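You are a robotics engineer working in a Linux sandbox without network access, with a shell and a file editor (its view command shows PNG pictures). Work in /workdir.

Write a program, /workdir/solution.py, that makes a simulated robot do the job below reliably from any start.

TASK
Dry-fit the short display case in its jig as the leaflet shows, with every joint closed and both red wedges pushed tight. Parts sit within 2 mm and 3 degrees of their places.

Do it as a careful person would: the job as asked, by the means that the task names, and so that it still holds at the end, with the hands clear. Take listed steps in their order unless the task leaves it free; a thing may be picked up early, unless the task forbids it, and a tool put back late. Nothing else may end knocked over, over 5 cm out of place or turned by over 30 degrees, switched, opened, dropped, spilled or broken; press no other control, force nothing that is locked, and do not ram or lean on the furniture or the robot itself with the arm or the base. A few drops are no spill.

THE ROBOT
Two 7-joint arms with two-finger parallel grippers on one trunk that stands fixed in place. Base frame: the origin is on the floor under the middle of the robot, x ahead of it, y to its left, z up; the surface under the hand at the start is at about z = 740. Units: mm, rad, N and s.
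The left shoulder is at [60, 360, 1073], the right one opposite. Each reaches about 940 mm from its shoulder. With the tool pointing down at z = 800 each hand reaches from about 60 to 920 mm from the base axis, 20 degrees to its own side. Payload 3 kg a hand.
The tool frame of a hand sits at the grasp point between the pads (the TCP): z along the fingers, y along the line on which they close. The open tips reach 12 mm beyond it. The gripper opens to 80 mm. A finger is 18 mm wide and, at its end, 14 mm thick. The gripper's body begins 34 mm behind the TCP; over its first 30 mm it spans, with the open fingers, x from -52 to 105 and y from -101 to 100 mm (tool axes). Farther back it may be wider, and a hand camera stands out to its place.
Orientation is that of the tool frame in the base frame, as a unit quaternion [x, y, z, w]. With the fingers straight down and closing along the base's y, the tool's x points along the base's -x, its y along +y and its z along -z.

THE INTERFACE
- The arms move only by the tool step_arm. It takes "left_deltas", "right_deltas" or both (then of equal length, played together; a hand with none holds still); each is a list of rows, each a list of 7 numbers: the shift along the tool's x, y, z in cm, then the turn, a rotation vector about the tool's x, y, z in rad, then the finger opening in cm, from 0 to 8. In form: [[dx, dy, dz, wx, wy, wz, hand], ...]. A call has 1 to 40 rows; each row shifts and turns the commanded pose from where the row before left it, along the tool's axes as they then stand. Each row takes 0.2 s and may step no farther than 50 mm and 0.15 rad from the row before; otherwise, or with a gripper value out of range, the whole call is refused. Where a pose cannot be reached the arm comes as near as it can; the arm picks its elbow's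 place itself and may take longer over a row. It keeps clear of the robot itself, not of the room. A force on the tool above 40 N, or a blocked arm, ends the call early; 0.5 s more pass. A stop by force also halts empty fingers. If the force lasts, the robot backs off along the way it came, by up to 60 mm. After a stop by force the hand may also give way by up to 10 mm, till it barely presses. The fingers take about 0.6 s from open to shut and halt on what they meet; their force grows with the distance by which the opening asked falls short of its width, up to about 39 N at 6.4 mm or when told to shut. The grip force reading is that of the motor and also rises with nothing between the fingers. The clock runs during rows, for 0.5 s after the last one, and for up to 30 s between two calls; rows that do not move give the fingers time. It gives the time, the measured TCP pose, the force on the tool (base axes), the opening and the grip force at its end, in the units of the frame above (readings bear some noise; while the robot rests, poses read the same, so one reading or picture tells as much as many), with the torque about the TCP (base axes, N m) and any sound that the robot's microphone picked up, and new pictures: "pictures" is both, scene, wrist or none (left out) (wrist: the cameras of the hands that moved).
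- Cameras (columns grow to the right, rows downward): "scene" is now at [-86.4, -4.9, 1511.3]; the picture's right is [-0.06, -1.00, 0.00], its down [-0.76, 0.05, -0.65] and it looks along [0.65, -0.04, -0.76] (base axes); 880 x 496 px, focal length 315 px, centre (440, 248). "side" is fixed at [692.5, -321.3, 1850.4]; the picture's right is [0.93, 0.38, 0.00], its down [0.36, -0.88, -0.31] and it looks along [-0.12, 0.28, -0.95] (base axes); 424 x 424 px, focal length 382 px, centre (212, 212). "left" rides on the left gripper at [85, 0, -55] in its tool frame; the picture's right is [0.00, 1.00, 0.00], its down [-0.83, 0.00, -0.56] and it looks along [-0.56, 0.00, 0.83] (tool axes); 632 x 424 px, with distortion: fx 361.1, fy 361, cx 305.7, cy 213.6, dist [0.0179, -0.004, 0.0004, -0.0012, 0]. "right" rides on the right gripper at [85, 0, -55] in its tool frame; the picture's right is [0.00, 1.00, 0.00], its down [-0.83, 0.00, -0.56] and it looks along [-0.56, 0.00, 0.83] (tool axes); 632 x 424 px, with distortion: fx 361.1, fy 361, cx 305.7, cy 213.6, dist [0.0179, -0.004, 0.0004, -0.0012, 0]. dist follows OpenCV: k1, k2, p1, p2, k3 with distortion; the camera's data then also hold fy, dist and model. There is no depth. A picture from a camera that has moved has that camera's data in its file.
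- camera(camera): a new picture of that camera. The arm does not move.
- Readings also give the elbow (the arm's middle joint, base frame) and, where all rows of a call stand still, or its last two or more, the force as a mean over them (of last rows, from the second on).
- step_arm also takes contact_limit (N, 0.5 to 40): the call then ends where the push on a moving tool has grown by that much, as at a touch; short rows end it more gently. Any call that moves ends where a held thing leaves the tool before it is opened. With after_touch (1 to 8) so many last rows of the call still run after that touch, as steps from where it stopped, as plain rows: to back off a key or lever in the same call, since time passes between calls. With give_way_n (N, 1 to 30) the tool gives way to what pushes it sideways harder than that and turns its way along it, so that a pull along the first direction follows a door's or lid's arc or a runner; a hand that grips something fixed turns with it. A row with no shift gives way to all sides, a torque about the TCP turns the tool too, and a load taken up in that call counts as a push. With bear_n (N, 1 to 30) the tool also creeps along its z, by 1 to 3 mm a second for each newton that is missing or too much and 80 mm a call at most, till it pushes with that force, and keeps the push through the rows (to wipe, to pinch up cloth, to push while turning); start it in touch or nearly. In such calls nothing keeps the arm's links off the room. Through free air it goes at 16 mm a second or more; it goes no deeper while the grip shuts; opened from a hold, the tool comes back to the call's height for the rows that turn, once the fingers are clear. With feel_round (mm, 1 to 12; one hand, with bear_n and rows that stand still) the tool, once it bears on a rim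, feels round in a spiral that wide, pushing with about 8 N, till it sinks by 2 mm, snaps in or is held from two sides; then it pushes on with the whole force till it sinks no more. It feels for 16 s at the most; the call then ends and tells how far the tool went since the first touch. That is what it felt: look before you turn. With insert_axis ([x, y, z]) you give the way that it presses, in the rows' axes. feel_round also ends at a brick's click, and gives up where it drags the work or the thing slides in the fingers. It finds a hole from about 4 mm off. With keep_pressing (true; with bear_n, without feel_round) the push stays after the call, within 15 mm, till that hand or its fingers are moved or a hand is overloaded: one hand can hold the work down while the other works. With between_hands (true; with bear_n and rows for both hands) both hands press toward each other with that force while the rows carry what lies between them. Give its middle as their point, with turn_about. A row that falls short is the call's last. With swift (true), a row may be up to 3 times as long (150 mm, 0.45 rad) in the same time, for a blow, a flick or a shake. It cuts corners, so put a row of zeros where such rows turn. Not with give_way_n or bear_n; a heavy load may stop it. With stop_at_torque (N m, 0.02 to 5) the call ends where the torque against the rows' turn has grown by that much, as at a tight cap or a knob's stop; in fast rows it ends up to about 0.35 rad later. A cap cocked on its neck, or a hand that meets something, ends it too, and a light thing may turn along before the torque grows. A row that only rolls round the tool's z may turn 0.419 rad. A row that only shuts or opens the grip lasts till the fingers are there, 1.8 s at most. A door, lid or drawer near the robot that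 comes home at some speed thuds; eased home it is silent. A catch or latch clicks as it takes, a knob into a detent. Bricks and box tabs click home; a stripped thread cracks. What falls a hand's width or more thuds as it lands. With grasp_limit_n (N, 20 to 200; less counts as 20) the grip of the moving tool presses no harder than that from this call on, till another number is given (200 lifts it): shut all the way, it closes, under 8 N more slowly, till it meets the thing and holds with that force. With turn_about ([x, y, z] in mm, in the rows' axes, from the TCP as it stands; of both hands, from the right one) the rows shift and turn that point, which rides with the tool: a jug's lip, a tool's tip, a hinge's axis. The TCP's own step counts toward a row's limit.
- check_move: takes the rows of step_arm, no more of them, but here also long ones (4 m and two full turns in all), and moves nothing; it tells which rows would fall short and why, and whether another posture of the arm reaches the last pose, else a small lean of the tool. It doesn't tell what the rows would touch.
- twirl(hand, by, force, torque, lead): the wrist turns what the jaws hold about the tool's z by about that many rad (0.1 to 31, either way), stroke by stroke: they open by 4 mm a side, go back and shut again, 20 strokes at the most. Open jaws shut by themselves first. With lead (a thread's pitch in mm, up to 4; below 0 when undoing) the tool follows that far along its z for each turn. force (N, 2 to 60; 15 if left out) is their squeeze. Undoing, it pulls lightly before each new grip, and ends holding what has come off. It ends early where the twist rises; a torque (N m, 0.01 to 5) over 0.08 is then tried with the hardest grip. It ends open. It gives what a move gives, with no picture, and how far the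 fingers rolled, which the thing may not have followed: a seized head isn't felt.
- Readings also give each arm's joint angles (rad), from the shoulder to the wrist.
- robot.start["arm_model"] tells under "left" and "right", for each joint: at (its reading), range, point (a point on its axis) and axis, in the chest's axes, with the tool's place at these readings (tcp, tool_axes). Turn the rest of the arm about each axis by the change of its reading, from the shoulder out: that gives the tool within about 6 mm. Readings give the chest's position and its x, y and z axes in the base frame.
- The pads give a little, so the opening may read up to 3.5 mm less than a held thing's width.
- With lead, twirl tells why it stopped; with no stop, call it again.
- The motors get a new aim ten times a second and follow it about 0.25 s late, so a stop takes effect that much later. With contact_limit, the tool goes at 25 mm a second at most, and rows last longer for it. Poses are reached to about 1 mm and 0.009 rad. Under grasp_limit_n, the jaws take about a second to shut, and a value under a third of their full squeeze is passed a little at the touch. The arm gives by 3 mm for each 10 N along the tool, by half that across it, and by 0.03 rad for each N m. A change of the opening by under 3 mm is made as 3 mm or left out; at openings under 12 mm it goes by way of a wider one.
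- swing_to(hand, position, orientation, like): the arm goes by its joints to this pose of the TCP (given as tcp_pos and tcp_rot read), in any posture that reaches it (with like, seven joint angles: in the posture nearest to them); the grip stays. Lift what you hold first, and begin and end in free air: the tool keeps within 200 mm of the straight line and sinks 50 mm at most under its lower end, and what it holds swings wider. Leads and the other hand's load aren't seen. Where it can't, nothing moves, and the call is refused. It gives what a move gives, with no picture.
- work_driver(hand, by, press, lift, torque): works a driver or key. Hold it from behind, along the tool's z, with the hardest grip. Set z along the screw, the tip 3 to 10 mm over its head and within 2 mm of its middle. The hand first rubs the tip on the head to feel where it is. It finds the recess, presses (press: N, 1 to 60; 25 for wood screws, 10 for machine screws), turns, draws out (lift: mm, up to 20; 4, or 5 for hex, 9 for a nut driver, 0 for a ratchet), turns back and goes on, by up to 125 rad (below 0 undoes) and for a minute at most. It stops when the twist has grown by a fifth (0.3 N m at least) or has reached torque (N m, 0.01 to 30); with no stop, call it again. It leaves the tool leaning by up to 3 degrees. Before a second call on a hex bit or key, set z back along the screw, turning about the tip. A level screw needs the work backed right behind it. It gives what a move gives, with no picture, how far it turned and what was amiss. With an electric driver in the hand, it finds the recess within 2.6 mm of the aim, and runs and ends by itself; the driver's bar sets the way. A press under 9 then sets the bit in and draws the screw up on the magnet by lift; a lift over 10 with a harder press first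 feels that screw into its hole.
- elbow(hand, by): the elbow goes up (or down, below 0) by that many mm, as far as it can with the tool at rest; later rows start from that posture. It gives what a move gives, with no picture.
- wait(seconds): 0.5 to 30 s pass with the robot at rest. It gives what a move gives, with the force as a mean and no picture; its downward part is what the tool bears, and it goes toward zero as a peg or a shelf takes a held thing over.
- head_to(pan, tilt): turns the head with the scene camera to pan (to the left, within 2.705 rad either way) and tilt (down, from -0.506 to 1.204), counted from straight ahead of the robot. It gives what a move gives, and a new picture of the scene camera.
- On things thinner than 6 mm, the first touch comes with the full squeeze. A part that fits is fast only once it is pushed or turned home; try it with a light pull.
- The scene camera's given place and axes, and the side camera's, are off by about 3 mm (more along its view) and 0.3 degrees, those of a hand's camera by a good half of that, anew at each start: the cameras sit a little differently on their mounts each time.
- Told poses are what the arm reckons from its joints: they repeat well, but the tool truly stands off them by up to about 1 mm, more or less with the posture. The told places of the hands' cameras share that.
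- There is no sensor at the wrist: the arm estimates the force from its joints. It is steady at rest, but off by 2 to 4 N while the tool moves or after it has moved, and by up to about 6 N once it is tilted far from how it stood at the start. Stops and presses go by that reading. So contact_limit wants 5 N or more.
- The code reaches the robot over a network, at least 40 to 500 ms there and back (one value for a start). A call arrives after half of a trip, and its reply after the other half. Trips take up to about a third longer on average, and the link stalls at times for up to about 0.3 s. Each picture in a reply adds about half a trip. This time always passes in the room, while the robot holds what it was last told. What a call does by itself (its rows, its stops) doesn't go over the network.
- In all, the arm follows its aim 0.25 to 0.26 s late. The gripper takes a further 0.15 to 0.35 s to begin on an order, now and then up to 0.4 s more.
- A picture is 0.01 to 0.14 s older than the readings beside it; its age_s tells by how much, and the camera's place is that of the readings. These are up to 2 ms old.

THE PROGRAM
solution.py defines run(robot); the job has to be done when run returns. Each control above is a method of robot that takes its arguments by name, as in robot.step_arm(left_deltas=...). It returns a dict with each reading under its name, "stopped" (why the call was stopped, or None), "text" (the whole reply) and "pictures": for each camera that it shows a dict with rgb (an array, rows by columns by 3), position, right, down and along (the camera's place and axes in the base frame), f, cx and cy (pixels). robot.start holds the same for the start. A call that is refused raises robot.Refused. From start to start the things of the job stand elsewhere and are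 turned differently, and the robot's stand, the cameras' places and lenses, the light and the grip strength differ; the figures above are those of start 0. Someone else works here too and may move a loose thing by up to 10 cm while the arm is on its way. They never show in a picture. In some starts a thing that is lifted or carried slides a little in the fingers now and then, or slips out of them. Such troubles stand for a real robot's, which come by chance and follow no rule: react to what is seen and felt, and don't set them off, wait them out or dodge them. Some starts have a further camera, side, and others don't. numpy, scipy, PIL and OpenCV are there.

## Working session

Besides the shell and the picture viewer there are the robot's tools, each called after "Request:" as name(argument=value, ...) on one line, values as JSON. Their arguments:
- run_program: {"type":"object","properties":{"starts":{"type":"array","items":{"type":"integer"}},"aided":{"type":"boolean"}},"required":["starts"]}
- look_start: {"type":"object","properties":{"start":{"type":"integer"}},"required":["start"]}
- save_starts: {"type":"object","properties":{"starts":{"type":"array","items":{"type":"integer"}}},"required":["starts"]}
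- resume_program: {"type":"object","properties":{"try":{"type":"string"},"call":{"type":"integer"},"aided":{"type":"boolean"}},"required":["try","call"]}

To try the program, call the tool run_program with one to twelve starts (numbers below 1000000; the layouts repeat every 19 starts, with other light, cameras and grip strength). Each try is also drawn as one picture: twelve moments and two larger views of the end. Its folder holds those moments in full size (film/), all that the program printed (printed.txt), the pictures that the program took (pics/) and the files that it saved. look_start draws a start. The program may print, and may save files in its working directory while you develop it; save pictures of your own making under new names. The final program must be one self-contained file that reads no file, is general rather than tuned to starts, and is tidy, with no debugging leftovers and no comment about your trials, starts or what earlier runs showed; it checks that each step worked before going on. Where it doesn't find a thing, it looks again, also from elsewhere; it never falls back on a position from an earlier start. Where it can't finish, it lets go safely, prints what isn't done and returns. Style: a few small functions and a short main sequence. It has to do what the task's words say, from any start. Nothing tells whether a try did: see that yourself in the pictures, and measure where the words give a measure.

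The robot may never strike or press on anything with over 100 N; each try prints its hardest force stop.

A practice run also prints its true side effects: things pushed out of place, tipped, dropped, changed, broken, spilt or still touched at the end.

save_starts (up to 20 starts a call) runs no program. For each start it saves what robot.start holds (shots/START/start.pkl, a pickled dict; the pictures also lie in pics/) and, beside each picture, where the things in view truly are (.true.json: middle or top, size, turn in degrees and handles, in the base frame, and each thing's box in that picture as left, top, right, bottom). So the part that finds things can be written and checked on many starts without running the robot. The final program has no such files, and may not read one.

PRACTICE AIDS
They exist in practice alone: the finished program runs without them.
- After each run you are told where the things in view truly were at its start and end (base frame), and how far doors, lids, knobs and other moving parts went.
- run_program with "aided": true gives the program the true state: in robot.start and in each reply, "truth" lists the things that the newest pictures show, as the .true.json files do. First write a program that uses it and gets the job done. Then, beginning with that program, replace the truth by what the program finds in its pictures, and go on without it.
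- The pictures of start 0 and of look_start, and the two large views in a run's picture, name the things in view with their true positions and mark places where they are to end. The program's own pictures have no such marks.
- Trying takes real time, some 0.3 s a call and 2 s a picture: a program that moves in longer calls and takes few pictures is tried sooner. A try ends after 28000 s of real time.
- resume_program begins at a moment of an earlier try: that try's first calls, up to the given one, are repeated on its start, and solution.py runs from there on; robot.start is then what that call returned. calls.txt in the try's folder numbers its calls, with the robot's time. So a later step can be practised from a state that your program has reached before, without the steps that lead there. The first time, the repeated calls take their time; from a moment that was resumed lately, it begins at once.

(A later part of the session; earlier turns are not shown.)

```bash
cd /workdir; ls runs | tail -30; ls runs/025*/ | head -20; grep -h PROBE runs/025*/log.txt | cut -c1-230 | head -70
```

```text
022_start13
022_start8
023_start20
023_start21
023_start22
023_start23
023_start24
023_start25
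023_start26
023_start27
023_start28
023_start29
023_start30
023_start31
024_start32
024_start33
024_start34
024_start35
024_start36
024_start37
024_start38
024_start39
024_start40
024_start41
024_start42
024_start43
025_start35
025_start36
025_start42
025_start43
runs/025_start35/:
calls.txt
film
film.png
log.txt
looks.pkl
pics
printed.txt
solution.py

runs/025_start36/:
calls.txt
film
film.png
log.txt
looks.pkl
pics
printed.txt
solution.py

c254 PROBE end -0.8 1.0 -151.44 -17.2,-152.2,0.1 y0.05 F1,-2,2 | -12.7,-151.9,-0.1 y0.05 F-2,-1,6 | -9.2,-151.9,-0.0 y0.05 F-1,-1,-0 | -4.8,-152.1,0.4 y0.05 F-1,-1,0
c260 PROBE end -0.8 1.7 -151.44 -17.7,-153.1,-0.1 y0.05 F-1,-1,2 | -12.8,-153.5,-0.1 y0.05 F-3,-2,3 | STOP -12.9,-153.5,-0.0 y0.05 F-2,-1,0
c266 PROBE end -0.8 2.4 -151.44 -17.2,-153.5,0.1 y0.05 F-1,-0,2 | -13.0,-153.5,-0.0 y0.05 F1,-1,2 | STOP -13.0,-153.5,-0.0 y0.05 F1,-0,0
c272 PROBE end -0.8 3.1 -151.44 -17.7,-154.8,-0.3 y0.05 F-1,0,2 | -13.1,-154.1,-0.1 y0.05 F-0,0,2 | STOP -13.1,-154.2,-0.0 y0.05 F-2,1,-1
c278 PROBE end -0.8 3.8 -151.44 -17.4,-155.2,-0.0 y0.05 F0,-0,2 | -13.6,-155.0,-0.2 y0.05 F-4,-0,4 | STOP -13.7,-155.0,-0.1 y0.05 F-1,-0,1
c285 PROBE end -0.8 0.3 -151.44 -16.6,-150.8,-0.1 y0.05 F-2,-2,3 | -12.0,-151.8,-0.4 y0.16 F-1,-1,3 | -8.5,-151.3,-0.2 y0.05 F-3,-1,4 | -5.0,-151.7,-0.2 y0.05 F-2,-0,6
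c292 PROBE end -0.8 -0.4 -151.44 -16.9,-150.4,-0.2 y0.05 F-3,0,3 | -15.3,-151.2,-0.4 y0.05 F-5,0,4 | -8.9,-151.2,-0.3 y0.05 F-1,0,2 | -4.7,-151.0,-0.3 y0.05 F-1,-0,2
c300 PROBE end -2.0 1.0 -151.17 -16.4,-152.5,-0.2 y0.05 F-3,0,10 | -12.5,-152.1,-0.1 y0.05 F-3,-1,7 | -8.7,-151.7,-0.3 y0.05 F1,-1,4 | -4.5,-151.5,-0.2 y0.05 F-4,-1,5
c307 PROBE end -2.0 1.7 -151.17 -16.9,-153.0,-0.4 y-0.06 F-3,-1,5 | -13.0,-152.8,-0.6 y-0.06 F-2,-2,5 | -9.4,-152.7,-0.4 y0.16 F-4,0,7 | -4.2,-152.7,-0.4 y0.05 F-4,-2,5
c314 PROBE end -2.0 2.4 -151.17 -17.1,-153.8,-0.5 y-0.06 F-2,-1,5 | -12.7,-153.0,-0.5 y-0.06 F-3,-1,5 | -12.6,-153.0,-0.5 y0.05 F-10,1,8 | -5.3,-152.9,-0.5 y0.05 F-1,-1,4
c320 PROBE end -2.0 3.1 -151.17 -16.7,-153.4,-0.6 y-0.06 F-1,-2,2 | -12.9,-154.2,-0.8 y-0.06 F-4,-1,4 | STOP -12.8,-154.2,-0.8 y0.05 F-0,-1,0
c327 PROBE end -2.0 3.8 -151.17 -17.4,-155.1,-0.6 y0.05 F1,-2,3 | -12.8,-154.4,-0.8 y0.05 F-2,-2,5 | -12.8,-154.8,-0.9 y0.28 F-10,1,11 | STOP -12.8,-154.6,-0.9 y0.28 F-4,-1,4
c334 PROBE end -2.0 0.3 -151.17 -17.0,-151.0,-0.8 y-0.29 F-3,-0,8 | -14.8,-151.5,-1.0 y-0.29 F-6,-0,7 | -9.9,-151.4,-0.8 y-0.29 F-4,-1,7 | -4.9,-151.4,-0.9 y-0.29 F-2,-1,5
c341 PROBE end -2.0 -0.4 -151.17 -17.6,-151.2,-1.1 y-0.29 F-4,0,8 | -12.5,-151.4,-1.1 y-0.29 F-1,-1,7 | -9.5,-151.2,-0.8 y-0.29 F-4,-1,10 | -5.2,-151.4,-1.1 y-0.29 F0,-2,3
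c386 PROBE side -0.8 1.0 -0.3 152.74 -149.33 -89.9,0.1,-0.0 y0.27 F-1,-2,0 | -86.2,-0.7,0.2 y-0.37 F-3,-2,1 | -83.0,-0.8,-0.0 y-0.94 F-8,-1,2 | -81.8,-0.6,0.2 y-1.18 F-10,-2,2 | STOP -82.3,-0.7,0.3 y-1.67 F-4,-1,1
c402 PROBE side -0.8 1.0 1.0 152.56 -149.85 -89.2,-0.1,0.1 y0.35 F0,-2,-0 | -85.9,-0.8,0.2 y-0.46 F-4,-2,2 | -83.1,-0.9,-0.1 y-1.02 F-8,0,3 | -82.1,-0.7,0.1 y-1.18 F-10,0,4 | STOP -82.5,-0.6,0.1 y-1.51 F-4,-2,2
c419 PROBE side -2 1.0 1.0 152.26 -150.33 -89.3,-0.7,0.1 y0.27 F-2,-1,6 | -86.1,-0.5,-0.1 y-0.37 F-6,-1,8 | -82.8,-0.7,-0.1 y-1.02 F-8,0,7 | -81.9,-0.6,-0.2 y-1.18 F-13,1,8 | -81.9,-0.6,-0.1 y-1.18 F-22,-1,11 | -82.2,-0.5,0.1 y-1.
c436 PROBE side -2 1.6 1.6 152.11 -150.57 -89.5,-1.6,-0.3 y0.27 F-2,-1,4 | -86.5,-1.1,-0.2 y-0.37 F-5,-2,6 | -83.6,-1.2,-0.4 y-0.94 F-9,1,7 | -82.8,-1.5,-0.4 y-1.18 F-15,2,8 | -82.0,-1.3,-0.1 y-1.34 F-23,0,11 | -82.1,-1.5,-0.1 y-1
c453 PROBE side -2 1.6 -0.3 151.54 -151.18 -89.2,-2.3,-0.4 y0.03 F-3,-1,4 | -86.3,-1.8,-0.3 y-0.37 F-5,-1,6 | -83.1,-1.8,-0.4 y-1.02 F-9,-1,6 | -81.9,-1.2,-0.3 y-1.35 F-11,-3,6 | -81.9,-0.8,-0.3 y-1.34 F-22,-4,10 | -82.1,-0.2,0.0 
c469 PROBE side -2 0.4 0.4 152.6 -150.39 -89.3,0.3,-0.6 y-0.13 F-1,-1,4 | -86.1,0.3,-0.5 y-0.37 F-3,0,5 | -82.7,-0.1,-0.6 y-1.18 F-7,0,6 | -82.0,0.1,-0.7 y-1.51 F-10,-1,6 | STOP -82.4,0.4,-0.6 y-1.75 F-3,1,1
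c485 PROBE side -0.8 0.4 0.4 153.26 -150.87 -89.0,1.4,-0.6 y0.03 F-2,-2,0 | -87.4,0.8,-0.5 y0.03 F-10,-1,3 | -87.7,0.9,-0.6 y-0.05 F-20,-2,6 | -87.6,0.9,-0.6 y-0.05 F-26,-1,8 | STOP -88.2,1.2,-0.6 y-0.21 F-5,-2,2
c502 PROBE side -0.8 1.6 1.6 152.9 -151.16 -88.9,-0.4,-1.0 y-0.21 F-1,-0,-1 | -85.4,-1.2,-0.9 y-0.70 F-4,-1,2 | -83.0,-0.9,-0.7 y-1.18 F-10,0,2 | -81.9,-1.2,-0.7 y-1.43 F-13,0,3 | -82.0,-1.2,-0.6 y-1.43 F-25,-1,7 | -82.2,-1.1,-0.7
c263 PROBE end -0.8 1.0 -151.51 -16.7,-152.1,0.1 y0.17 F-0,0,0 | -12.7,-152.8,-0.0 y0.17 F1,0,1 | -9.1,-152.8,-0.1 y0.06 F0,1,0 | -5.4,-152.5,-0.1 y0.06 F0,1,0
c270 PROBE end -0.8 1.7 -151.51 -17.0,-153.5,-0.1 y0.06 F-0,1,1 | -12.9,-153.7,-0.0 y0.17 F-1,1,2 | -12.7,-154.0,0.1 y0.29 F-11,3,4 | -12.3,-155.1,-0.1 y0.52 F-18,4,6
c277 PROBE end -0.8 2.4 -151.51 -17.1,-153.9,-0.2 y0.17 F0,2,1 | -12.9,-154.1,-0.4 y0.17 F-0,1,1 | -12.6,-154.6,-0.3 y0.29 F-10,3,3 | -12.5,-155.4,-0.2 y0.40 F-18,5,6
c284 PROBE end -0.8 3.1 -151.51 -17.5,-154.5,-0.1 y0.17 F1,0,0 | -12.8,-154.7,-0.2 y0.17 F-2,1,1 | -12.6,-155.1,-0.1 y0.40 F-8,2,3 | STOP -12.7,-155.2,-0.0 y0.52 F-2,1,1
c290 PROBE end -0.8 3.8 -151.51 -17.2,-155.6,-0.2 y-0.17 F-1,2,5 | -13.3,-155.9,-0.4 y-0.06 F-2,1,5 | STOP -13.2,-155.9,-0.4 y-0.06 F-0,0,2
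c297 PROBE end -0.8 0.3 -151.51 -17.0,-151.1,-0.1 y-0.06 F-0,1,0 | -13.0,-151.7,-0.3 y-0.06 F0,1,0 | -9.8,-151.9,-0.4 y-0.06 F1,1,1 | -5.8,-151.8,-0.3 y-0.06 F1,1,1
c304 PROBE end -0.8 -0.4 -151.51 -17.6,-150.8,-0.2 y-0.06 F1,1,2 | -14.7,-150.9,-0.3 y0.06 F-5,2,3 | -14.4,-152.5,-0.2 y0.40 F-13,4,6 | -13.4,-154.1,-0.5 y0.51 F-20,5,7
c371 PROBE end -0.8 1.0 -151.51 -16.5,-152.1,-0.2 y-0.09 F-2,1,3 | -11.9,-152.4,-0.1 y-0.09 F-1,1,4 | -8.6,-153.2,-0.0 y-0.09 F0,1,2 | -4.9,-152.7,-0.1 y-0.09 F-1,0,2
c378 PROBE end -0.8 1.7 -151.51 -17.0,-153.1,-0.4 y-0.20 F-1,-0,3 | -13.4,-153.7,-0.3 y-0.09 F-4,2,5 | -13.4,-154.2,-0.2 y0.26 F-14,4,8 | -4.4,-151.8,-0.3 y0.14 F0,2,4
c385 PROBE end -0.8 2.4 -151.51 -17.0,-153.7,-0.4 y0.03 F-0,0,3 | -13.5,-154.2,-0.6 y0.14 F-4,3,5 | -13.3,-154.5,-0.2 y0.26 F-14,4,7 | -13.3,-155.6,-0.4 y0.48 F-21,6,9
c392 PROBE end -0.8 3.1 -151.51 -17.2,-155.1,-0.5 y0.03 F-1,0,4 | -13.7,-154.6,-0.6 y0.14 F-5,3,5 | -13.6,-155.0,-0.6 y0.26 F-14,4,7 | -13.3,-155.9,-0.5 y0.37 F-22,6,9
c398 PROBE end -0.8 3.8 -151.51 -17.5,-155.2,-0.7 y0.03 F-1,1,4 | -13.4,-155.4,-0.7 y0.14 F-4,2,5 | STOP -13.6,-155.6,-0.7 y0.14 F-1,1,2
c405 PROBE end -0.8 0.3 -151.51 -17.1,-151.4,-0.8 y0.14 F0,1,-0 | -12.6,-152.5,-0.9 y0.14 F-0,1,2 | -8.8,-152.2,-0.7 y0.14 F0,1,2 | -5.3,-152.5,-0.6 y0.14 F1,1,1
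c412 PROBE end -0.8 -0.4 -151.51 -17.2,-150.6,-0.6 y0.14 F0,1,0 | -14.9,-151.8,-0.6 y0.37 F-8,3,2 | -15.0,-152.5,-0.4 y0.49 F-16,4,4 | -4.4,-151.4,-0.4 y0.14 F-0,0,2
c420 PROBE end -2.0 1.0 -151.51 -16.6,-152.6,-1.2 y0.02 F0,1,4 | -12.1,-151.7,-1.1 y0.02 F-2,2,4 | -8.4,-152.0,-1.3 y0.02 F0,1,2 | -5.0,-152.0,-1.3 y0.02 F-0,0,4
c427 PROBE end -2.0 1.7 -151.51 -17.7,-153.3,-1.2 y0.02 F0,0,2 | -12.7,-152.6,-1.2 y0.02 F0,1,2 | -9.0,-152.8,-1.4 y0.02 F-0,2,4 | -5.2,-152.9,-1.2 y0.02 F-1,2,4
c434 PROBE end -2.0 2.4 -151.51 -17.2,-154.3,-1.4 y0.02 F-2,1,4 | -12.8,-153.2,-1.5 y0.14 F-1,1,4 | -11.6,-154.0,-1.6 y0.25 F-10,4,6 | -4.8,-152.4,-1.4 y0.14 F-1,2,4
c441 PROBE end -2.0 3.1 -151.51 -17.4,-154.7,-1.6 y0.02 F-2,1,5 | -12.2,-154.4,-1.7 y0.02 F0,1,3 | -12.1,-154.9,-1.7 y0.25 F-9,4,7 | -12.2,-155.5,-1.5 y0.36 F-19,5,9
c447 PROBE end -2.0 3.8 -151.51 -17.4,-155.6,-1.6 y0.02 F-2,1,3 | -12.7,-155.7,-1.6 y0.02 F-1,2,5 | STOP -12.7,-155.8,-1.6 y0.14 F1,2,2
c454 PROBE end -2.0 0.3 -151.51 -17.6,-151.5,-1.6 y0.14 F0,0,2 | -14.1,-152.1,-1.4 y0.25 F-5,1,3 | -14.0,-153.0,-1.5 y0.36 F-14,3,7 | -5.4,-151.7,-1.5 y0.02 F1,1,0
c461 PROBE end -2.0 -0.4 -151.51 -16.9,-150.8,-1.3 y0.14 F0,1,0 | -14.2,-151.3,-1.7 y0.36 F-6,2,2 | -13.9,-152.3,-1.5 y0.48 F-14,3,6 | -13.8,-153.9,-1.4 y0.48 F-20,3,6
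c528 PROBE end -0.8 1.0 -151.51 -17.4,-152.5,0.1 y0.05 F0,1,-0 | -12.4,-152.8,-0.0 y0.05 F0,2,0 | -9.0,-152.8,-0.0 y0.05 F1,1,2 | -5.2,-153.0,0.3 y0.05 F-0,2,0
c535 PROBE end -0.8 1.7 -151.51 -17.0,-153.4,-0.2 y0.05 F-0,1,0 | -12.5,-153.4,0.1 y0.05 F-0,1,1 | -8.7,-153.2,-0.0 y0.05 F-0,1,1 | -5.1,-153.2,-0.1 y0.05 F-1,2,0
c542 PROBE end -0.8 2.4 -151.51 -17.5,-154.4,-0.3 y0.05 F1,0,0 | -13.4,-154.0,-0.2 y0.05 F-2,-0,1 | -13.2,-154.8,-0.1 y0.28 F-10,2,3 | -4.9,-154.5,-0.0 y0.05 F-0,0,1
c549 PROBE end -0.8 3.1 -151.51 -17.5,-154.6,-0.1 y0.05 F-0,2,1 | -13.5,-155.3,-0.1 y0.16 F-2,2,2 | -13.3,-155.8,-0.0 y0.28 F-11,3,4 | STOP -13.3,-156.2,-0.1 y0.62 F-1,2,1
c556 PROBE end -0.8 3.8 -151.51 -17.5,-154.7,-0.1 y-0.18 F-2,2,3 | -13.2,-155.3,-0.1 y-0.18 F-1,0,1 | -10.3,-156.0,-0.0 y0.05 F-5,2,2 | -4.7,-154.8,-0.2 y-0.18 F-0,2,3
c563 PROBE end -0.8 0.3 -151.51 -17.6,-151.8,-0.2 y-0.18 F-1,1,2 | -15.7,-152.9,0.1 y0.16 F-9,3,4 | -15.5,-153.9,-0.0 y0.39 F-18,4,7 | -13.6,-155.0,-0.5 y0.39 F-21,4,6
c570 PROBE end -0.8 -0.4 -151.51 -17.4,-150.9,-0.5 y-0.18 F0,2,1 | -13.9,-151.2,-0.6 y-0.18 F-4,1,2 | -13.6,-152.1,-0.4 y0.16 F-12,2,3 | -13.6,-153.0,-0.2 y0.39 F-22,3,6
c577 PROBE end -2.0 1.0 -151.51 -17.5,-153.0,-0.5 y-0.30 F-0,0,4 | -13.3,-151.6,-0.4 y-0.18 F1,0,3 | STOP -13.4,-152.6,-0.3 y0.39 F-1,1,2
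c584 PROBE end -2.0 1.7 -151.51 -17.7,-153.8,-0.5 y-0.41 F-0,0,4 | -13.2,-153.4,-0.6 y-0.41 F0,1,5 | -9.5,-153.2,-0.6 y-0.30 F-1,2,6 | -5.3,-153.3,-0.7 y-0.30 F-2,2,7
c591 PROBE end -2.0 2.4 -151.51 -18.6,-154.9,-0.7 y-0.30 F-2,0,5 | -13.2,-154.3,-0.7 y-0.30 F-2,1,4 | -8.8,-153.3,-0.8 y-0.30 F1,0,2 | -4.9,-153.7,-0.6 y-0.30 F-2,1,5
c598 PROBE end -2.0 3.1 -151.51 -17.4,-154.9,-0.9 y-0.30 F1,-0,4 | -12.6,-154.3,-0.8 y-0.30 F1,-0,2 | -11.0,-154.7,-0.7 y-0.18 F-6,2,6 | STOP -11.1,-154.8,-0.7 y-0.18 F-1,1,2
c605 PROBE end -2.0 3.8 -151.51 -17.1,-155.5,-0.9 y0.28 F1,-0,3 | -12.4,-155.6,-0.9 y0.28 F1,1,2 | -11.1,-155.9,-0.8 y0.28 F-4,1,4 | STOP -11.2,-155.9,-0.8 y0.28 F0,-0,4
c612 PROBE end -2.0 0.3 -151.51 -17.5,-151.2,-0.8 y-0.30 F-1,1,8 | -13.2,-151.5,-1.2 y-0.18 F-3,1,7 | -13.0,-151.9,-1.2 y0.05 F-11,2,8 | -12.8,-152.9,-1.2 y0.28 F-21,3,11
c619 PROBE end -2.0 -0.4 -151.51 -17.6,-150.6,-1.4 y-0.30 F-3,0,6 | -12.9,-151.5,-1.5 y-0.18 F-2,1,5 | -12.6,-151.7,-1.4 y-0.18 F-8,2,7 | -12.4,-152.8,-1.3 y0.16 F-19,4,10
c654 PROBE side -0.8 1.0 -0.3 152.81 -153.69 -89.8,0.1,-0.0 y-0.18 F0,1,0 | -86.5,-0.5,-0.3 y0.37 F-3,-0,2 | -83.4,-1.0,-0.2 y0.92 F-9,0,4 | -82.7,-0.7,-0.4 y0.83 F-12,-2,5 | STOP -83.0,-0.5,-0.4 y1.21 F-3,0,2
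c671 PROBE side -0.8 1.0 1.0 151.46 -153.69 -89.8,-1.7,-0.5 y-0.18 F1,1,1 | -86.0,-1.5,-0.2 y-0.60 F-1,0,2 | -82.6,-2.1,-0.4 y-1.17 F-2,1,1 | -81.6,-2.0,-0.4 y-1.34 F-5,1,2 | -81.0,-2.3,-0.1 y-1.48 F-15,0,5 | -80.6,-2.5,0.2 y-1.42
c688 PROBE side -2 1.0 1.0 151.11 -153.02 -90.1,-2.2,-0.2 y-0.35 F-0,1,5 | -86.3,-2.1,-0.2 y-0.52 F-1,0,5 | -83.0,-2.5,-0.4 y-1.18 F-4,1,5 | -81.8,-2.5,-0.3 y-1.26 F-4,-0,6 | -80.8,-2.4,-0.2 y-1.39 F-14,1,9 | -80.7,-2.6,0.0 y-1.42
c705 PROBE side -2 1.6 1.6 151.07 -152.6 -89.4,-2.3,-0.6 y-0.33 F0,1,4 | -86.0,-2.1,-0.4 y-0.51 F-2,1,6 | -83.2,-2.8,-0.7 y-1.16 F-4,1,6 | -82.5,-2.9,-0.5 y-1.25 F-6,2,7 | -80.7,-3.5,-0.3 y-1.29 F-14,5,10 | -80.8,-3.5,-0.4 y-1.40 
c722 PROBE side -2 1.6 -0.3 149.97 -152.64 -90.2,-4.2,-0.7 y-0.09 F-0,-1,5 | -86.1,-3.6,-0.3 y-0.33 F-2,-0,4 | -84.2,-3.8,-0.7 y-0.92 F-6,2,7 | -81.9,-2.7,-0.6 y-1.07 F-3,-1,6 | -80.7,-3.2,-0.4 y-1.27 F-12,1,8 | -80.3,-3.2,-0.2 y-
c739 PROBE side -2 0.4 0.4 150.46 -152.21 -89.5,-2.1,-0.7 y-0.09 F-1,1,4 | -86.1,-1.7,-0.5 y-0.42 F-2,0,5 | -82.9,-1.9,-0.7 y-0.99 F-3,1,7 | -81.1,-2.1,-0.6 y-1.07 F-4,2,7 | -80.4,-2.4,-0.2 y-1.20 F-11,3,9 | -80.2,-2.6,-0.2 y-1.24
c756 PROBE side -0.8 0.4 0.4 150.94 -152.38 -89.5,-1.5,-0.4 y-0.01 F1,1,1 | -86.1,-1.9,-0.9 y-0.33 F1,0,1 | -82.7,-2.5,-0.8 y-0.99 F-0,0,1 | -80.2,-1.7,-0.8 y-0.99 F-1,0,0 | -77.6,-2.3,-1.0 y-1.00 F-8,2,2 | -77.7,-2.6,-1.0 y-1.03 
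c772 PROBE side -0.8 1.6 1.6 160.05 -152.79 -92.6,2.0,1.0 y0.27 F-5,-15,1 | -88.7,2.1,0.8 y-0.11 F-5,-14,0 | -88.0,1.7,0.6 y-0.30 F-15,-10,3 | -88.0,1.9,0.3 y-0.31 F-20,-11,6 | STOP -88.8,1.8,-0.4 y-0.29 F-4,-1,1
c247 PROBE end -0.8 1.0 -151.69 -17.1,-152.7,0.2 y0.14 F-2,0,3 | -12.5,-153.0,0.1 y0.14 F-2,1,3 | -9.1,-153.2,0.3 y0.14 F0,-0,2 | -5.4,-152.9,0.3 y0.14 F-0,-1,3
c254 PROBE end -0.8 1.7 -151.69 -17.9,-153.7,-0.1 y0.14 F-0,-0,2 | -12.7,-153.2,0.4 y0.14 F-2,0,4 | -11.2,-153.5,0.0 y0.37 F-4,2,6 | -5.2,-152.8,-0.1 y0.14 F-3,1,4
c261 PROBE end -0.8 2.4 -151.69 -17.6,-153.8,0.0 y0.14 F-1,1,2 | -12.9,-154.0,0.0 y0.14 F0,1,3 | -12.8,-154.5,-0.0 y0.37 F-6,3,3 | STOP -13.1,-154.6,-0.2 y0.48 F-0,3,3
c268 PROBE end -0.8 3.1 -151.69 -17.2,-155.0,-0.0 y-0.20 F0,-0,2 | -13.0,-154.5,0.0 y-0.09 F-4,2,5 | -13.0,-154.6,-0.1 y0.02 F-10,2,8 | STOP -13.0,-154.7,-0.1 y0.25 F-2,2,2
c274 PROBE end -0.8 3.8 -151.69 -17.7,-155.7,-0.1 y0.14 F-2,2,4 | -13.1,-155.4,-0.0 y0.14 F-3,1,4 | STOP -13.1,-155.6,-0.0 y0.37 F-0,2,2
```

View /workdir/start0/pics/000_scene.png

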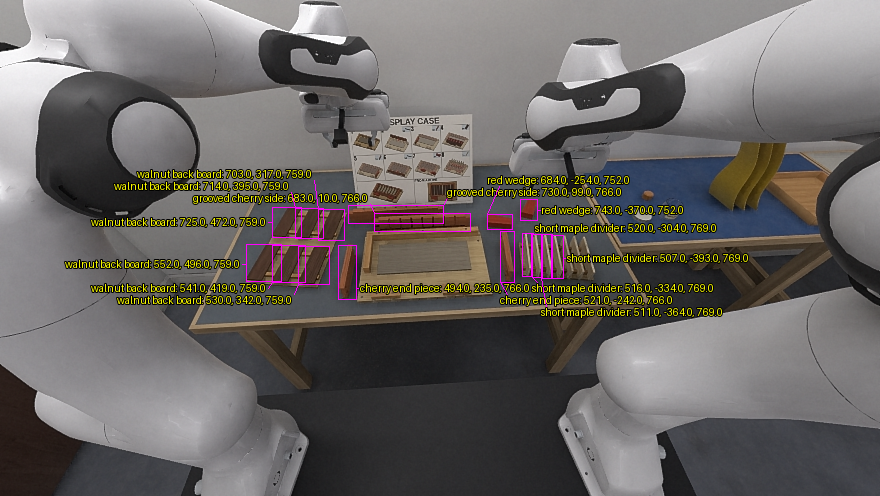

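```bash
cd /workdir; for s in 35 36 42 43; do echo $s; awk '/== 8/{f=1} f' runs/025_start$s/log.txt | grep "measured" | grep -v "measured end" | grep -E "board|side" | awk '{print $3,$4,$6}' | head -9 | tr '\n' ';'; echo; done; grep -h -A28 "== 12 " runs/020_start7/log.txt | cut -c1-170 | head -40
```

```text
35
side (71.18,0.83,-0.15 -89.94;side (68.03,0.35,-0.11 -89.95;side (72.38,0.12,-0.17 -89.94;side (72.36,0.78,-0.37 -89.95;board (0.22,121.78,6.08 -0.28;board (-0.39,73.76,5.91 -0.44;board (-1.07,24.39,5.89 -0.49;board (-1.70,-21.67,5.94 -0.55;board (-2.28,-70.98,6.40 -0.58;
36
side (72.19,0.49,-0.20 -90.02;side (70.00,0.49,-0.21 -89.88;side (70.00,0.49,-0.21 -89.88;side (69.77,0.49,-0.22 -89.59;side (70.53,0.48,-0.18 -90.41;side (72.48,-0.46,-0.22 -90.04;board (-5.07,120.37,6.34 -0.66;board (-2.15,73.04,6.99 -0.61;board (-2.81,24.12,6.20 -0.60;
42
side (71.24,0.29,-0.04 -90.56;side (69.52,0.00,-0.14 -92.25;side (72.29,0.18,0.02 -89.88;board (-0.47,120.24,5.74 -1.27;board (-1.26,73.36,6.25 -0.39;board (-2.22,25.65,6.09 -0.44;board (-3.14,-23.31,6.11 -0.53;board (-4.11,-70.99,6.33 -0.52;board (-4.96,-118.24,5.80 -0.16;
43
side (71.78,0.40,-0.18 -90.08;side (72.82,-1.64,-0.41 -89.93;side (71.95,-1.15,-0.44 -89.78;side (72.03,-0.82,-0.38 -89.78;side (72.04,0.80,-0.26 -89.83;board (-0.51,118.89,6.37 -0.86;board (-1.41,71.26,5.81 -1.16;board (-2.30,23.69,5.88 -1.10;board (-6.01,-22.41,5.74 -1.08;
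c218 == 12 lay_board
c220 sight board left 29 (x-60 z14 p0 t0 w0 yaw 7) (503.68,583.88,755.81 yaw 6.98 tilt -0.04,-0.02) 0.98 moved [0.26 0.05 -0.18 -0.00 0.02 -0.11]
c223   gripped 46.6 [1.3 0.7 3.3] [0.02 0.11 0.05 0.21 0.09 -0.02]
c224   STOP stopped in row 5 (left hand): the held thing left the tool; the commanded pose is now the measured one [ 1.1  0.2 -3. ] [443.9 576.7 794.2]
c224 TROUBLE a part slipped out of the left hand [('board', '(503.50,583.96,780.33 yaw 7.00 tilt 0.08,-0.23)', 'stood', '(503.68,583.88,755.81 yaw 6.98 tilt -0.04,-0.02)'
c256 found [] 19
c259 sight board left 29 (x-60 z14 p0 t0 w0 yaw 7) (503.28,584.05,755.65 yaw 6.97 tilt -0.01,-0.00) 0.98 moved [0.49 -0.16 -0.12 0.00 0.03 -0.02]
c262   gripped 46.6 [-1.1 -0.1  0.7] [-0.48 -0.03 0.16 0.21 0.24 0.32]
c265 anchor [0.18 -0.14 0.35 0.02 0.01 0.01]
c265   gauge 1.0 [-0.24 0.37 -0.13 0.00 0.01 0.09] (-59.81,0.27,13.48 yaw 0.09 tilt -0.23,0.00)
c266   lead True [-0.09  1.22 -0.02] 0.08 -0.21 0.24] [0.6 0.5 0.3]
c267   lead True [0.39 0.49 1.84] -0.03 -0.55 0.24] [-1.1  1.3  7. ]
c268     steer [0.07 0.15 0.12] [ 0.9 -0.2  3. ]
c269     steer [-0.43  0.35  0.02] [ 0.7 -0.2  3.9]
c271 took 256 s real, t = 591.9
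c271 == state 13 saved
c271 == 13 seat_board
c271   line -71.28
c273   measured board (-21.38,-70.92,5.71 yaw -0.06 tilt 0.15,0.07) 1.0
c273 anchor [0.03 0.17 0.36 0.04 0.02 -0.00]
c277   push board 0 True -21.38 -> 1.24 of 3.5 [-6.3  2.1  0.3] left
c279   measured board (1.44,-70.92,5.68 yaw -0.01 tilt 0.19,0.07) 1.0
c279 anchor [0.15 0.36 0.26 0.07 0.02 -0.01]
c279 took 13 s real, t = 604.7
c279 == state 14 saved
c279 == 14 lay_board
c281 sight board left 31 (x-60 z14 p0 t0 w0 yaw 7) (677.04,605.15,755.80 yaw 6.98 tilt 0.04,-0.00) 0.96 moved [0.13 -0.20 -0.05 -0.00 -0.02 -0.02]
c284   gripped 46.6 [-0.1  0.1  0.5] [-0.63 -0.04 -0.63 -0.24 0.14 -0.24]
c287 anchor [0.12 0.24 0.33 0.00 -0.00 -0.01]
```

```bash
cd /workdir; for s in 32 33 35 36 37 39 42 43; do echo "--- $s"; grep -E "==|TROUBLE" runs/024_start$s/log.txt | awk '/TROUBLE/{print prev; print} /==/{prev=$0}' | cut -c1-130 | uniq | head -8; done
```

```text
--- 32
c295 == 10 the wedges t = 695.4
c327 TROUBLE a wedge is not tight []
c404 == 12 the dividers t = 989.2
c422 TROUBLE a divider does not go into its housings [('divider', '(589.18,165.76,814.60 yaw 0.10 tilt 0.08,-11.28)', 5.1)]
c494 == 13 the dividers t = 1207.2
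c513 TROUBLE a divider does not go into its housings [('divider', '(589.94,130.43,814.33 yaw 0.30 tilt -0.14,-11.36)', 5.1)]
c593 == 14 the dividers t = 1456.2
c611 TROUBLE a divider does not go into its housings [('divider', '(588.88,93.46,813.82 yaw 0.20 tilt -0.02,-11.49)', 5.1)]
--- 33
c332 == 12 the dividers t = 724.4
c350 TROUBLE a divider does not go into its housings [('divider', '(591.19,165.37,814.38 yaw -0.09 tilt 0.04,-11.26)', 5.1)]
c399 == 12 the dividers t = 872.3
c417 TROUBLE a divider does not go into its housings [('divider', '(589.30,165.53,813.69 yaw 0.43 tilt -0.10,-11.27)', 5.1)]
c468 == 12 the dividers t = 1029.4
c486 TROUBLE a divider does not go into its housings [('divider', '(589.64,164.75,814.02 yaw 0.06 tilt 0.01,-11.71)', 5.1)]
c534 == 12 the dividers t = 1166.1
c552 TROUBLE a divider does not go into its housings [('divider', '(589.92,165.60,814.46 yaw 0.14 tilt -0.11,-11.30)', 5.1)]
--- 35
c250 == 9 the near side t = 532.0
c274 TROUBLE the side does not go into its joint [('side', '(445.20,159.57,752.22 yaw 90.30 tilt -0.12,-0.41)', 15.7)]
c324 == 9 the near side t = 733.1
c348 TROUBLE the side does not go into its joint [('side', '(445.17,158.44,751.92 yaw 90.40 tilt -0.03,-0.53)', 15.9)]
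c396 == 9 the near side t = 919.2
c420 TROUBLE the side does not go into its joint [('side', '(444.63,159.67,752.02 yaw 91.31 tilt -0.17,-0.67)', 15.9)]
c480 == 9 the near side t = 1162.3
c504 TROUBLE the side does not go into its joint [('side', '(443.75,159.48,751.82 yaw 91.42 tilt -0.05,-0.41)', 15.9)]
--- 36
c370 == 12 the dividers t = 836.0
c388 TROUBLE a divider does not go into its housings [('divider', '(639.80,115.27,814.12 yaw 0.03 tilt 0.09,-11.38)', 5.5)]
c438 == 12 the dividers t = 993.6
c456 TROUBLE a divider does not go into its housings [('divider', '(639.91,115.03,814.12 yaw 0.13 tilt -0.01,-11.26)', 5.1)]
c504 == 12 the dividers t = 1142.3
c522 TROUBLE a divider does not go into its housings [('divider', '(640.24,115.45,814.28 yaw -0.08 tilt -0.05,-11.58)', 5.1)]
c573 == 12 the dividers t = 1304.1
c591 TROUBLE a divider does not go into its housings [('divider', '(639.75,115.16,814.62 yaw -0.10 tilt 0.11,-11.43)', 5.1)]
--- 37
c380 == 14 the dividers t = 863.6
c398 TROUBLE a divider does not go into its housings [('divider', '(539.15,143.41,813.64 yaw 0.14 tilt 0.00,-11.27)', 5.1)]
c471 == 15 the dividers t = 1092.9
c489 TROUBLE a divider does not go into its housings [('divider', '(539.44,107.06,814.38 yaw 0.05 tilt -0.07,-11.48)', 5.1)]
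c537 == 15 the dividers t = 1250.6
c556 TROUBLE a divider does not go into its housings [('divider', '(540.98,107.15,814.12 yaw 0.05 tilt -0.05,-11.26)', 5.1)]
c604 == 15 the dividers t = 1412.7
c622 TROUBLE a divider does not go into its housings [('divider', '(539.86,107.39,814.18 yaw 0.22 tilt -0.30,-11.29)', 5.1)]
--- 39
c160 == 5 the boards t = 353.0
c167 TROUBLE a part slipped out of the left hand [('board', '(677.38,442.37,781.40 yaw -6.65 tilt 0.15,0.14)', 28.2)]
c235 == 6 the boards t = 524.1
c242 TROUBLE a part slipped out of the left hand [('board', '(513.32,540.22,781.17 yaw -6.54 tilt 0.15,0.01)', 19.5)]
c443 == 12 the dividers t = 1024.8
c462 TROUBLE a divider does not go into its housings [('divider', '(539.27,165.62,813.78 yaw 0.05 tilt -0.02,-11.41)', 5.0)]
c512 == 12 the dividers t = 1192.9
c530 TROUBLE a divider does not go into its housings [('divider', '(540.13,165.75,813.97 yaw 0.06 tilt -0.08,-11.55)', 5.0)]
--- 42
c250 == 9 the near side t = 501.1
c274 TROUBLE the side does not go into its joint [('side', '(442.11,8.70,751.84 yaw 90.07 tilt -0.20,-0.04)', 15.8)]
c322 == 9 the near side t = 688.5
c346 TROUBLE the side does not go into its joint [('side', '(442.26,8.49,752.04 yaw 89.80 tilt -0.32,-0.08)', 16.0)]
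c488 == 12 the dividers t = 1092.7
c506 TROUBLE a divider does not go into its housings [('divider', '(540.73,115.88,814.08 yaw -0.19 tilt 0.18,-11.56)', 5.1)]
c555 == 12 the dividers t = 1235.0
c574 TROUBLE a divider does not go into its housings [('divider', '(539.21,116.39,813.89 yaw -0.23 tilt -0.05,-11.19)', 5.1)]
--- 43
c251 == 9 the near side t = 545.8
c276 TROUBLE the side does not go into its joint [('side', '(492.74,60.07,751.74 yaw 91.43 tilt 0.08,-0.23)', 15.8)]
c325 == 9 the near side t = 745.0
c349 TROUBLE the side does not go into its joint [('side', '(493.38,59.89,752.04 yaw 90.18 tilt 0.05,-0.57)', 15.9)]
c409 == 9 the near side t = 988.6
c433 TROUBLE the side does not go into its joint [('side', '(493.08,59.85,751.74 yaw 88.72 tilt -0.20,-0.39)', 15.9)]
c484 == 9 the near side t = 1186.9
c508 TROUBLE the side does not go into its joint [('side', '(495.16,59.43,751.75 yaw 90.37 tilt -0.12,-0.82)', 15.9)]
```

```bash
cd /workdir; grep -H "slipped out" runs/02[0-5]*/log.txt runs/019*/log.txt | sed -E "s/runs\/([0-9]+_start[0-9]+)\/log.txt:(c[0-9]+).*out of the (left|right) hand \[\('([a-z]+)', '\(([-0-9.]+),([-0-9.]+),([-0-9.]+).*/\1 \2 \4 z\7/" | awk '{printf "%s;", $0} END{print ""}' | fold -w 200; echo; grep -h "fallen" runs/02[2-4]*/log.txt | awk '{print $3, $NF}' | sort | uniq -c | awk '{printf "%s %s x%s; ", $2,$3,$1}'; echo; grep -h "did not come down" runs/02*/log.txt | cut -c1-150 | head
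```

```text
020_start0 c207 board z816.14;020_start1 c46 side z815.39;020_start17 c82 end z816.96;020_start6 c163 board z815.51;020_start6 c278 board z816.30;020_start7 c163 board z817.24;020_start7 c224 board z7
80.33;020_start8 c64 end z816.77;020_start9 c46 side z766.27;020_start9 c229 board z816.14;020_start9 c413 wedge z816.12;021_start13 c47 end z822.78;023_start21 c259 end z773.90;023_start21 c347 end z
815.80;023_start21 c402 end z859.56;024_start33 c808 divider z816.31;024_start34 c47 side z817.81;024_start34 c143 end z760.65;024_start38 c191 board z815.62;024_start38 c244 board z817.03;024_start39
 c167 board z781.40;024_start39 c242 board z781.17;024_start41 c66 end z816.67;024_start41 c559 divider z815.23;024_start41 c1257 divider z816.39;019_start0 c284 wedge z814.68;019_start17 c248 board z
815.67;019_start17 c363 wedge z817.05;

board 0.0 x70; board 0.14 x1; board 0.45 x1; board 0.91 x1; board 0.92 x5; board 0.93 x5; board 0.94 x3; board 0.95 x1; board 0.96 x3; board 0.98 x6; board 0.99 x7; board 1.0 x1; divider 0.41 x1; divider 0.49 x1; divider 0.5 x2; divider 0.51 x1; divider 0.59 x1; divider 0.6 x1; divider 0.61 x1; divider 0.63 x2; divider 0.64 x1; divider 0.69 x1; divider 0.81 x1; divider 0.88 x1; divider 0.89 x3; divider 0.92 x4; divider 0.93 x4; divider 0.94 x3; divider 0.95 x9; divider 0.96 x11; divider 0.97 x19; divider 0.98 x12; divider 0.99 x9; divider 1.0 x1; end 0.0 x2; end 0.53 x1; end 0.56 x1; end 0.59 x2; end 0.61 x1; end 0.63 x1; end 0.64 x1; end 0.65 x4; end 0.66 x3; end 0.67 x3; end 0.72 x1; end 0.81 x1; end 0.82 x1; end 0.83 x1; end 0.89 x1; end 0.9 x1; end 0.91 x1; end 0.93 x3; end 0.95 x4; end 0.96 x1; end 0.97 x1; end 0.98 x2; side 0.29 x1; side 0.35 x1; side 0.37 x1; side 0.38 x2; side 0.41 x1; side 0.42 x1; side 0.44 x1; side 0.47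 x3; side 0.48 x2; side 0.5 x1; side 0.54 x1; side 0.59 x1; side 0.61 x2; side 0.63 x1; side 0.64 x1; side 0.67 x3; side 0.7 x3; side 0.71 x2; side 0.72 x1; side 0.74 x1; side 0.75 x1; side 0.76 x1; side 0.78 x1; side 0.82 x1; side 0.86 x1; side 0.87 x1; side 0.9 x1; side 0.91 x2; side 0.92 x2; side 0.93 x3; side 0.94 x5; side 0.95 x8; side 0.96 x2; side 0.97 x5; side 0.98 x4; side 0.99 x2; wedge 0.75 x1; wedge 0.88 x1; wedge 0.89 x2; wedge 0.9 x1; wedge 0.91 x1; wedge 0.92 x1; wedge 0.94 x1; wedge 0.97 x1; wedge 0.98 x4; wedge 0.99 x1; 
c88 TROUBLE the side did not come down where it should [('side', '(610.72,57.61,774.47 yaw -89.87 tilt 0.01,0.13)', 'stood', '(735.00,-268.64,740.08 y
c130 TROUBLE the side did not come down where it should [('side', '(610.51,57.48,774.87 yaw -89.90 tilt -0.05,0.54)', 'stood', '(734.04,-268.45,740.16
c172 TROUBLE the side did not come down where it should [('side', '(611.01,57.87,774.82 yaw -89.85 tilt -0.12,-0.03)', 'stood', '(733.20,-269.02,740.2
c410 TROUBLE the wedge did not come down where it should [('wedge', '(832.08,-171.45,746.81 yaw -52.29 tilt 0.15,0.63)', 'stood', '(910.12,-173.61,739
c413 TROUBLE the wedge did not come down where it should [('wedge', '(911.53,-173.45,746.67 yaw 15.71 tilt 0.53,0.12)', 'stood', '(910.12,-173.61,739.
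c416 TROUBLE the wedge did not come down where it should [('wedge', '(911.43,-173.17,746.97 yaw 15.60 tilt 0.53,0.15)', 'stood', '(910.12,-173.61,739.
c419 TROUBLE the wedge did not come down where it should [('wedge', '(911.61,-173.36,746.83 yaw 15.66 tilt 0.79,0.33)', 'stood', '(910.12,-173.61,739.
c107 TROUBLE the end did not come down where it should [('end', '(463.11,259.92,773.80 yaw 0.02 tilt -0.01,-0.04)', 'stood', '(518.84,655.74,740.19 ya
c149 TROUBLE the end did not come down where it should [('end', '(463.52,259.74,773.83 yaw 0.16 tilt -0.03,-0.06)', 'stood', '(518.17,656.42,740.03 ya
c191 TROUBLE the end did not come down where it should [('end', '(462.58,260.27,773.74 yaw -0.08 tilt -0.12,-0.08)', 'stood', '(517.78,657.35,740.22 y
```

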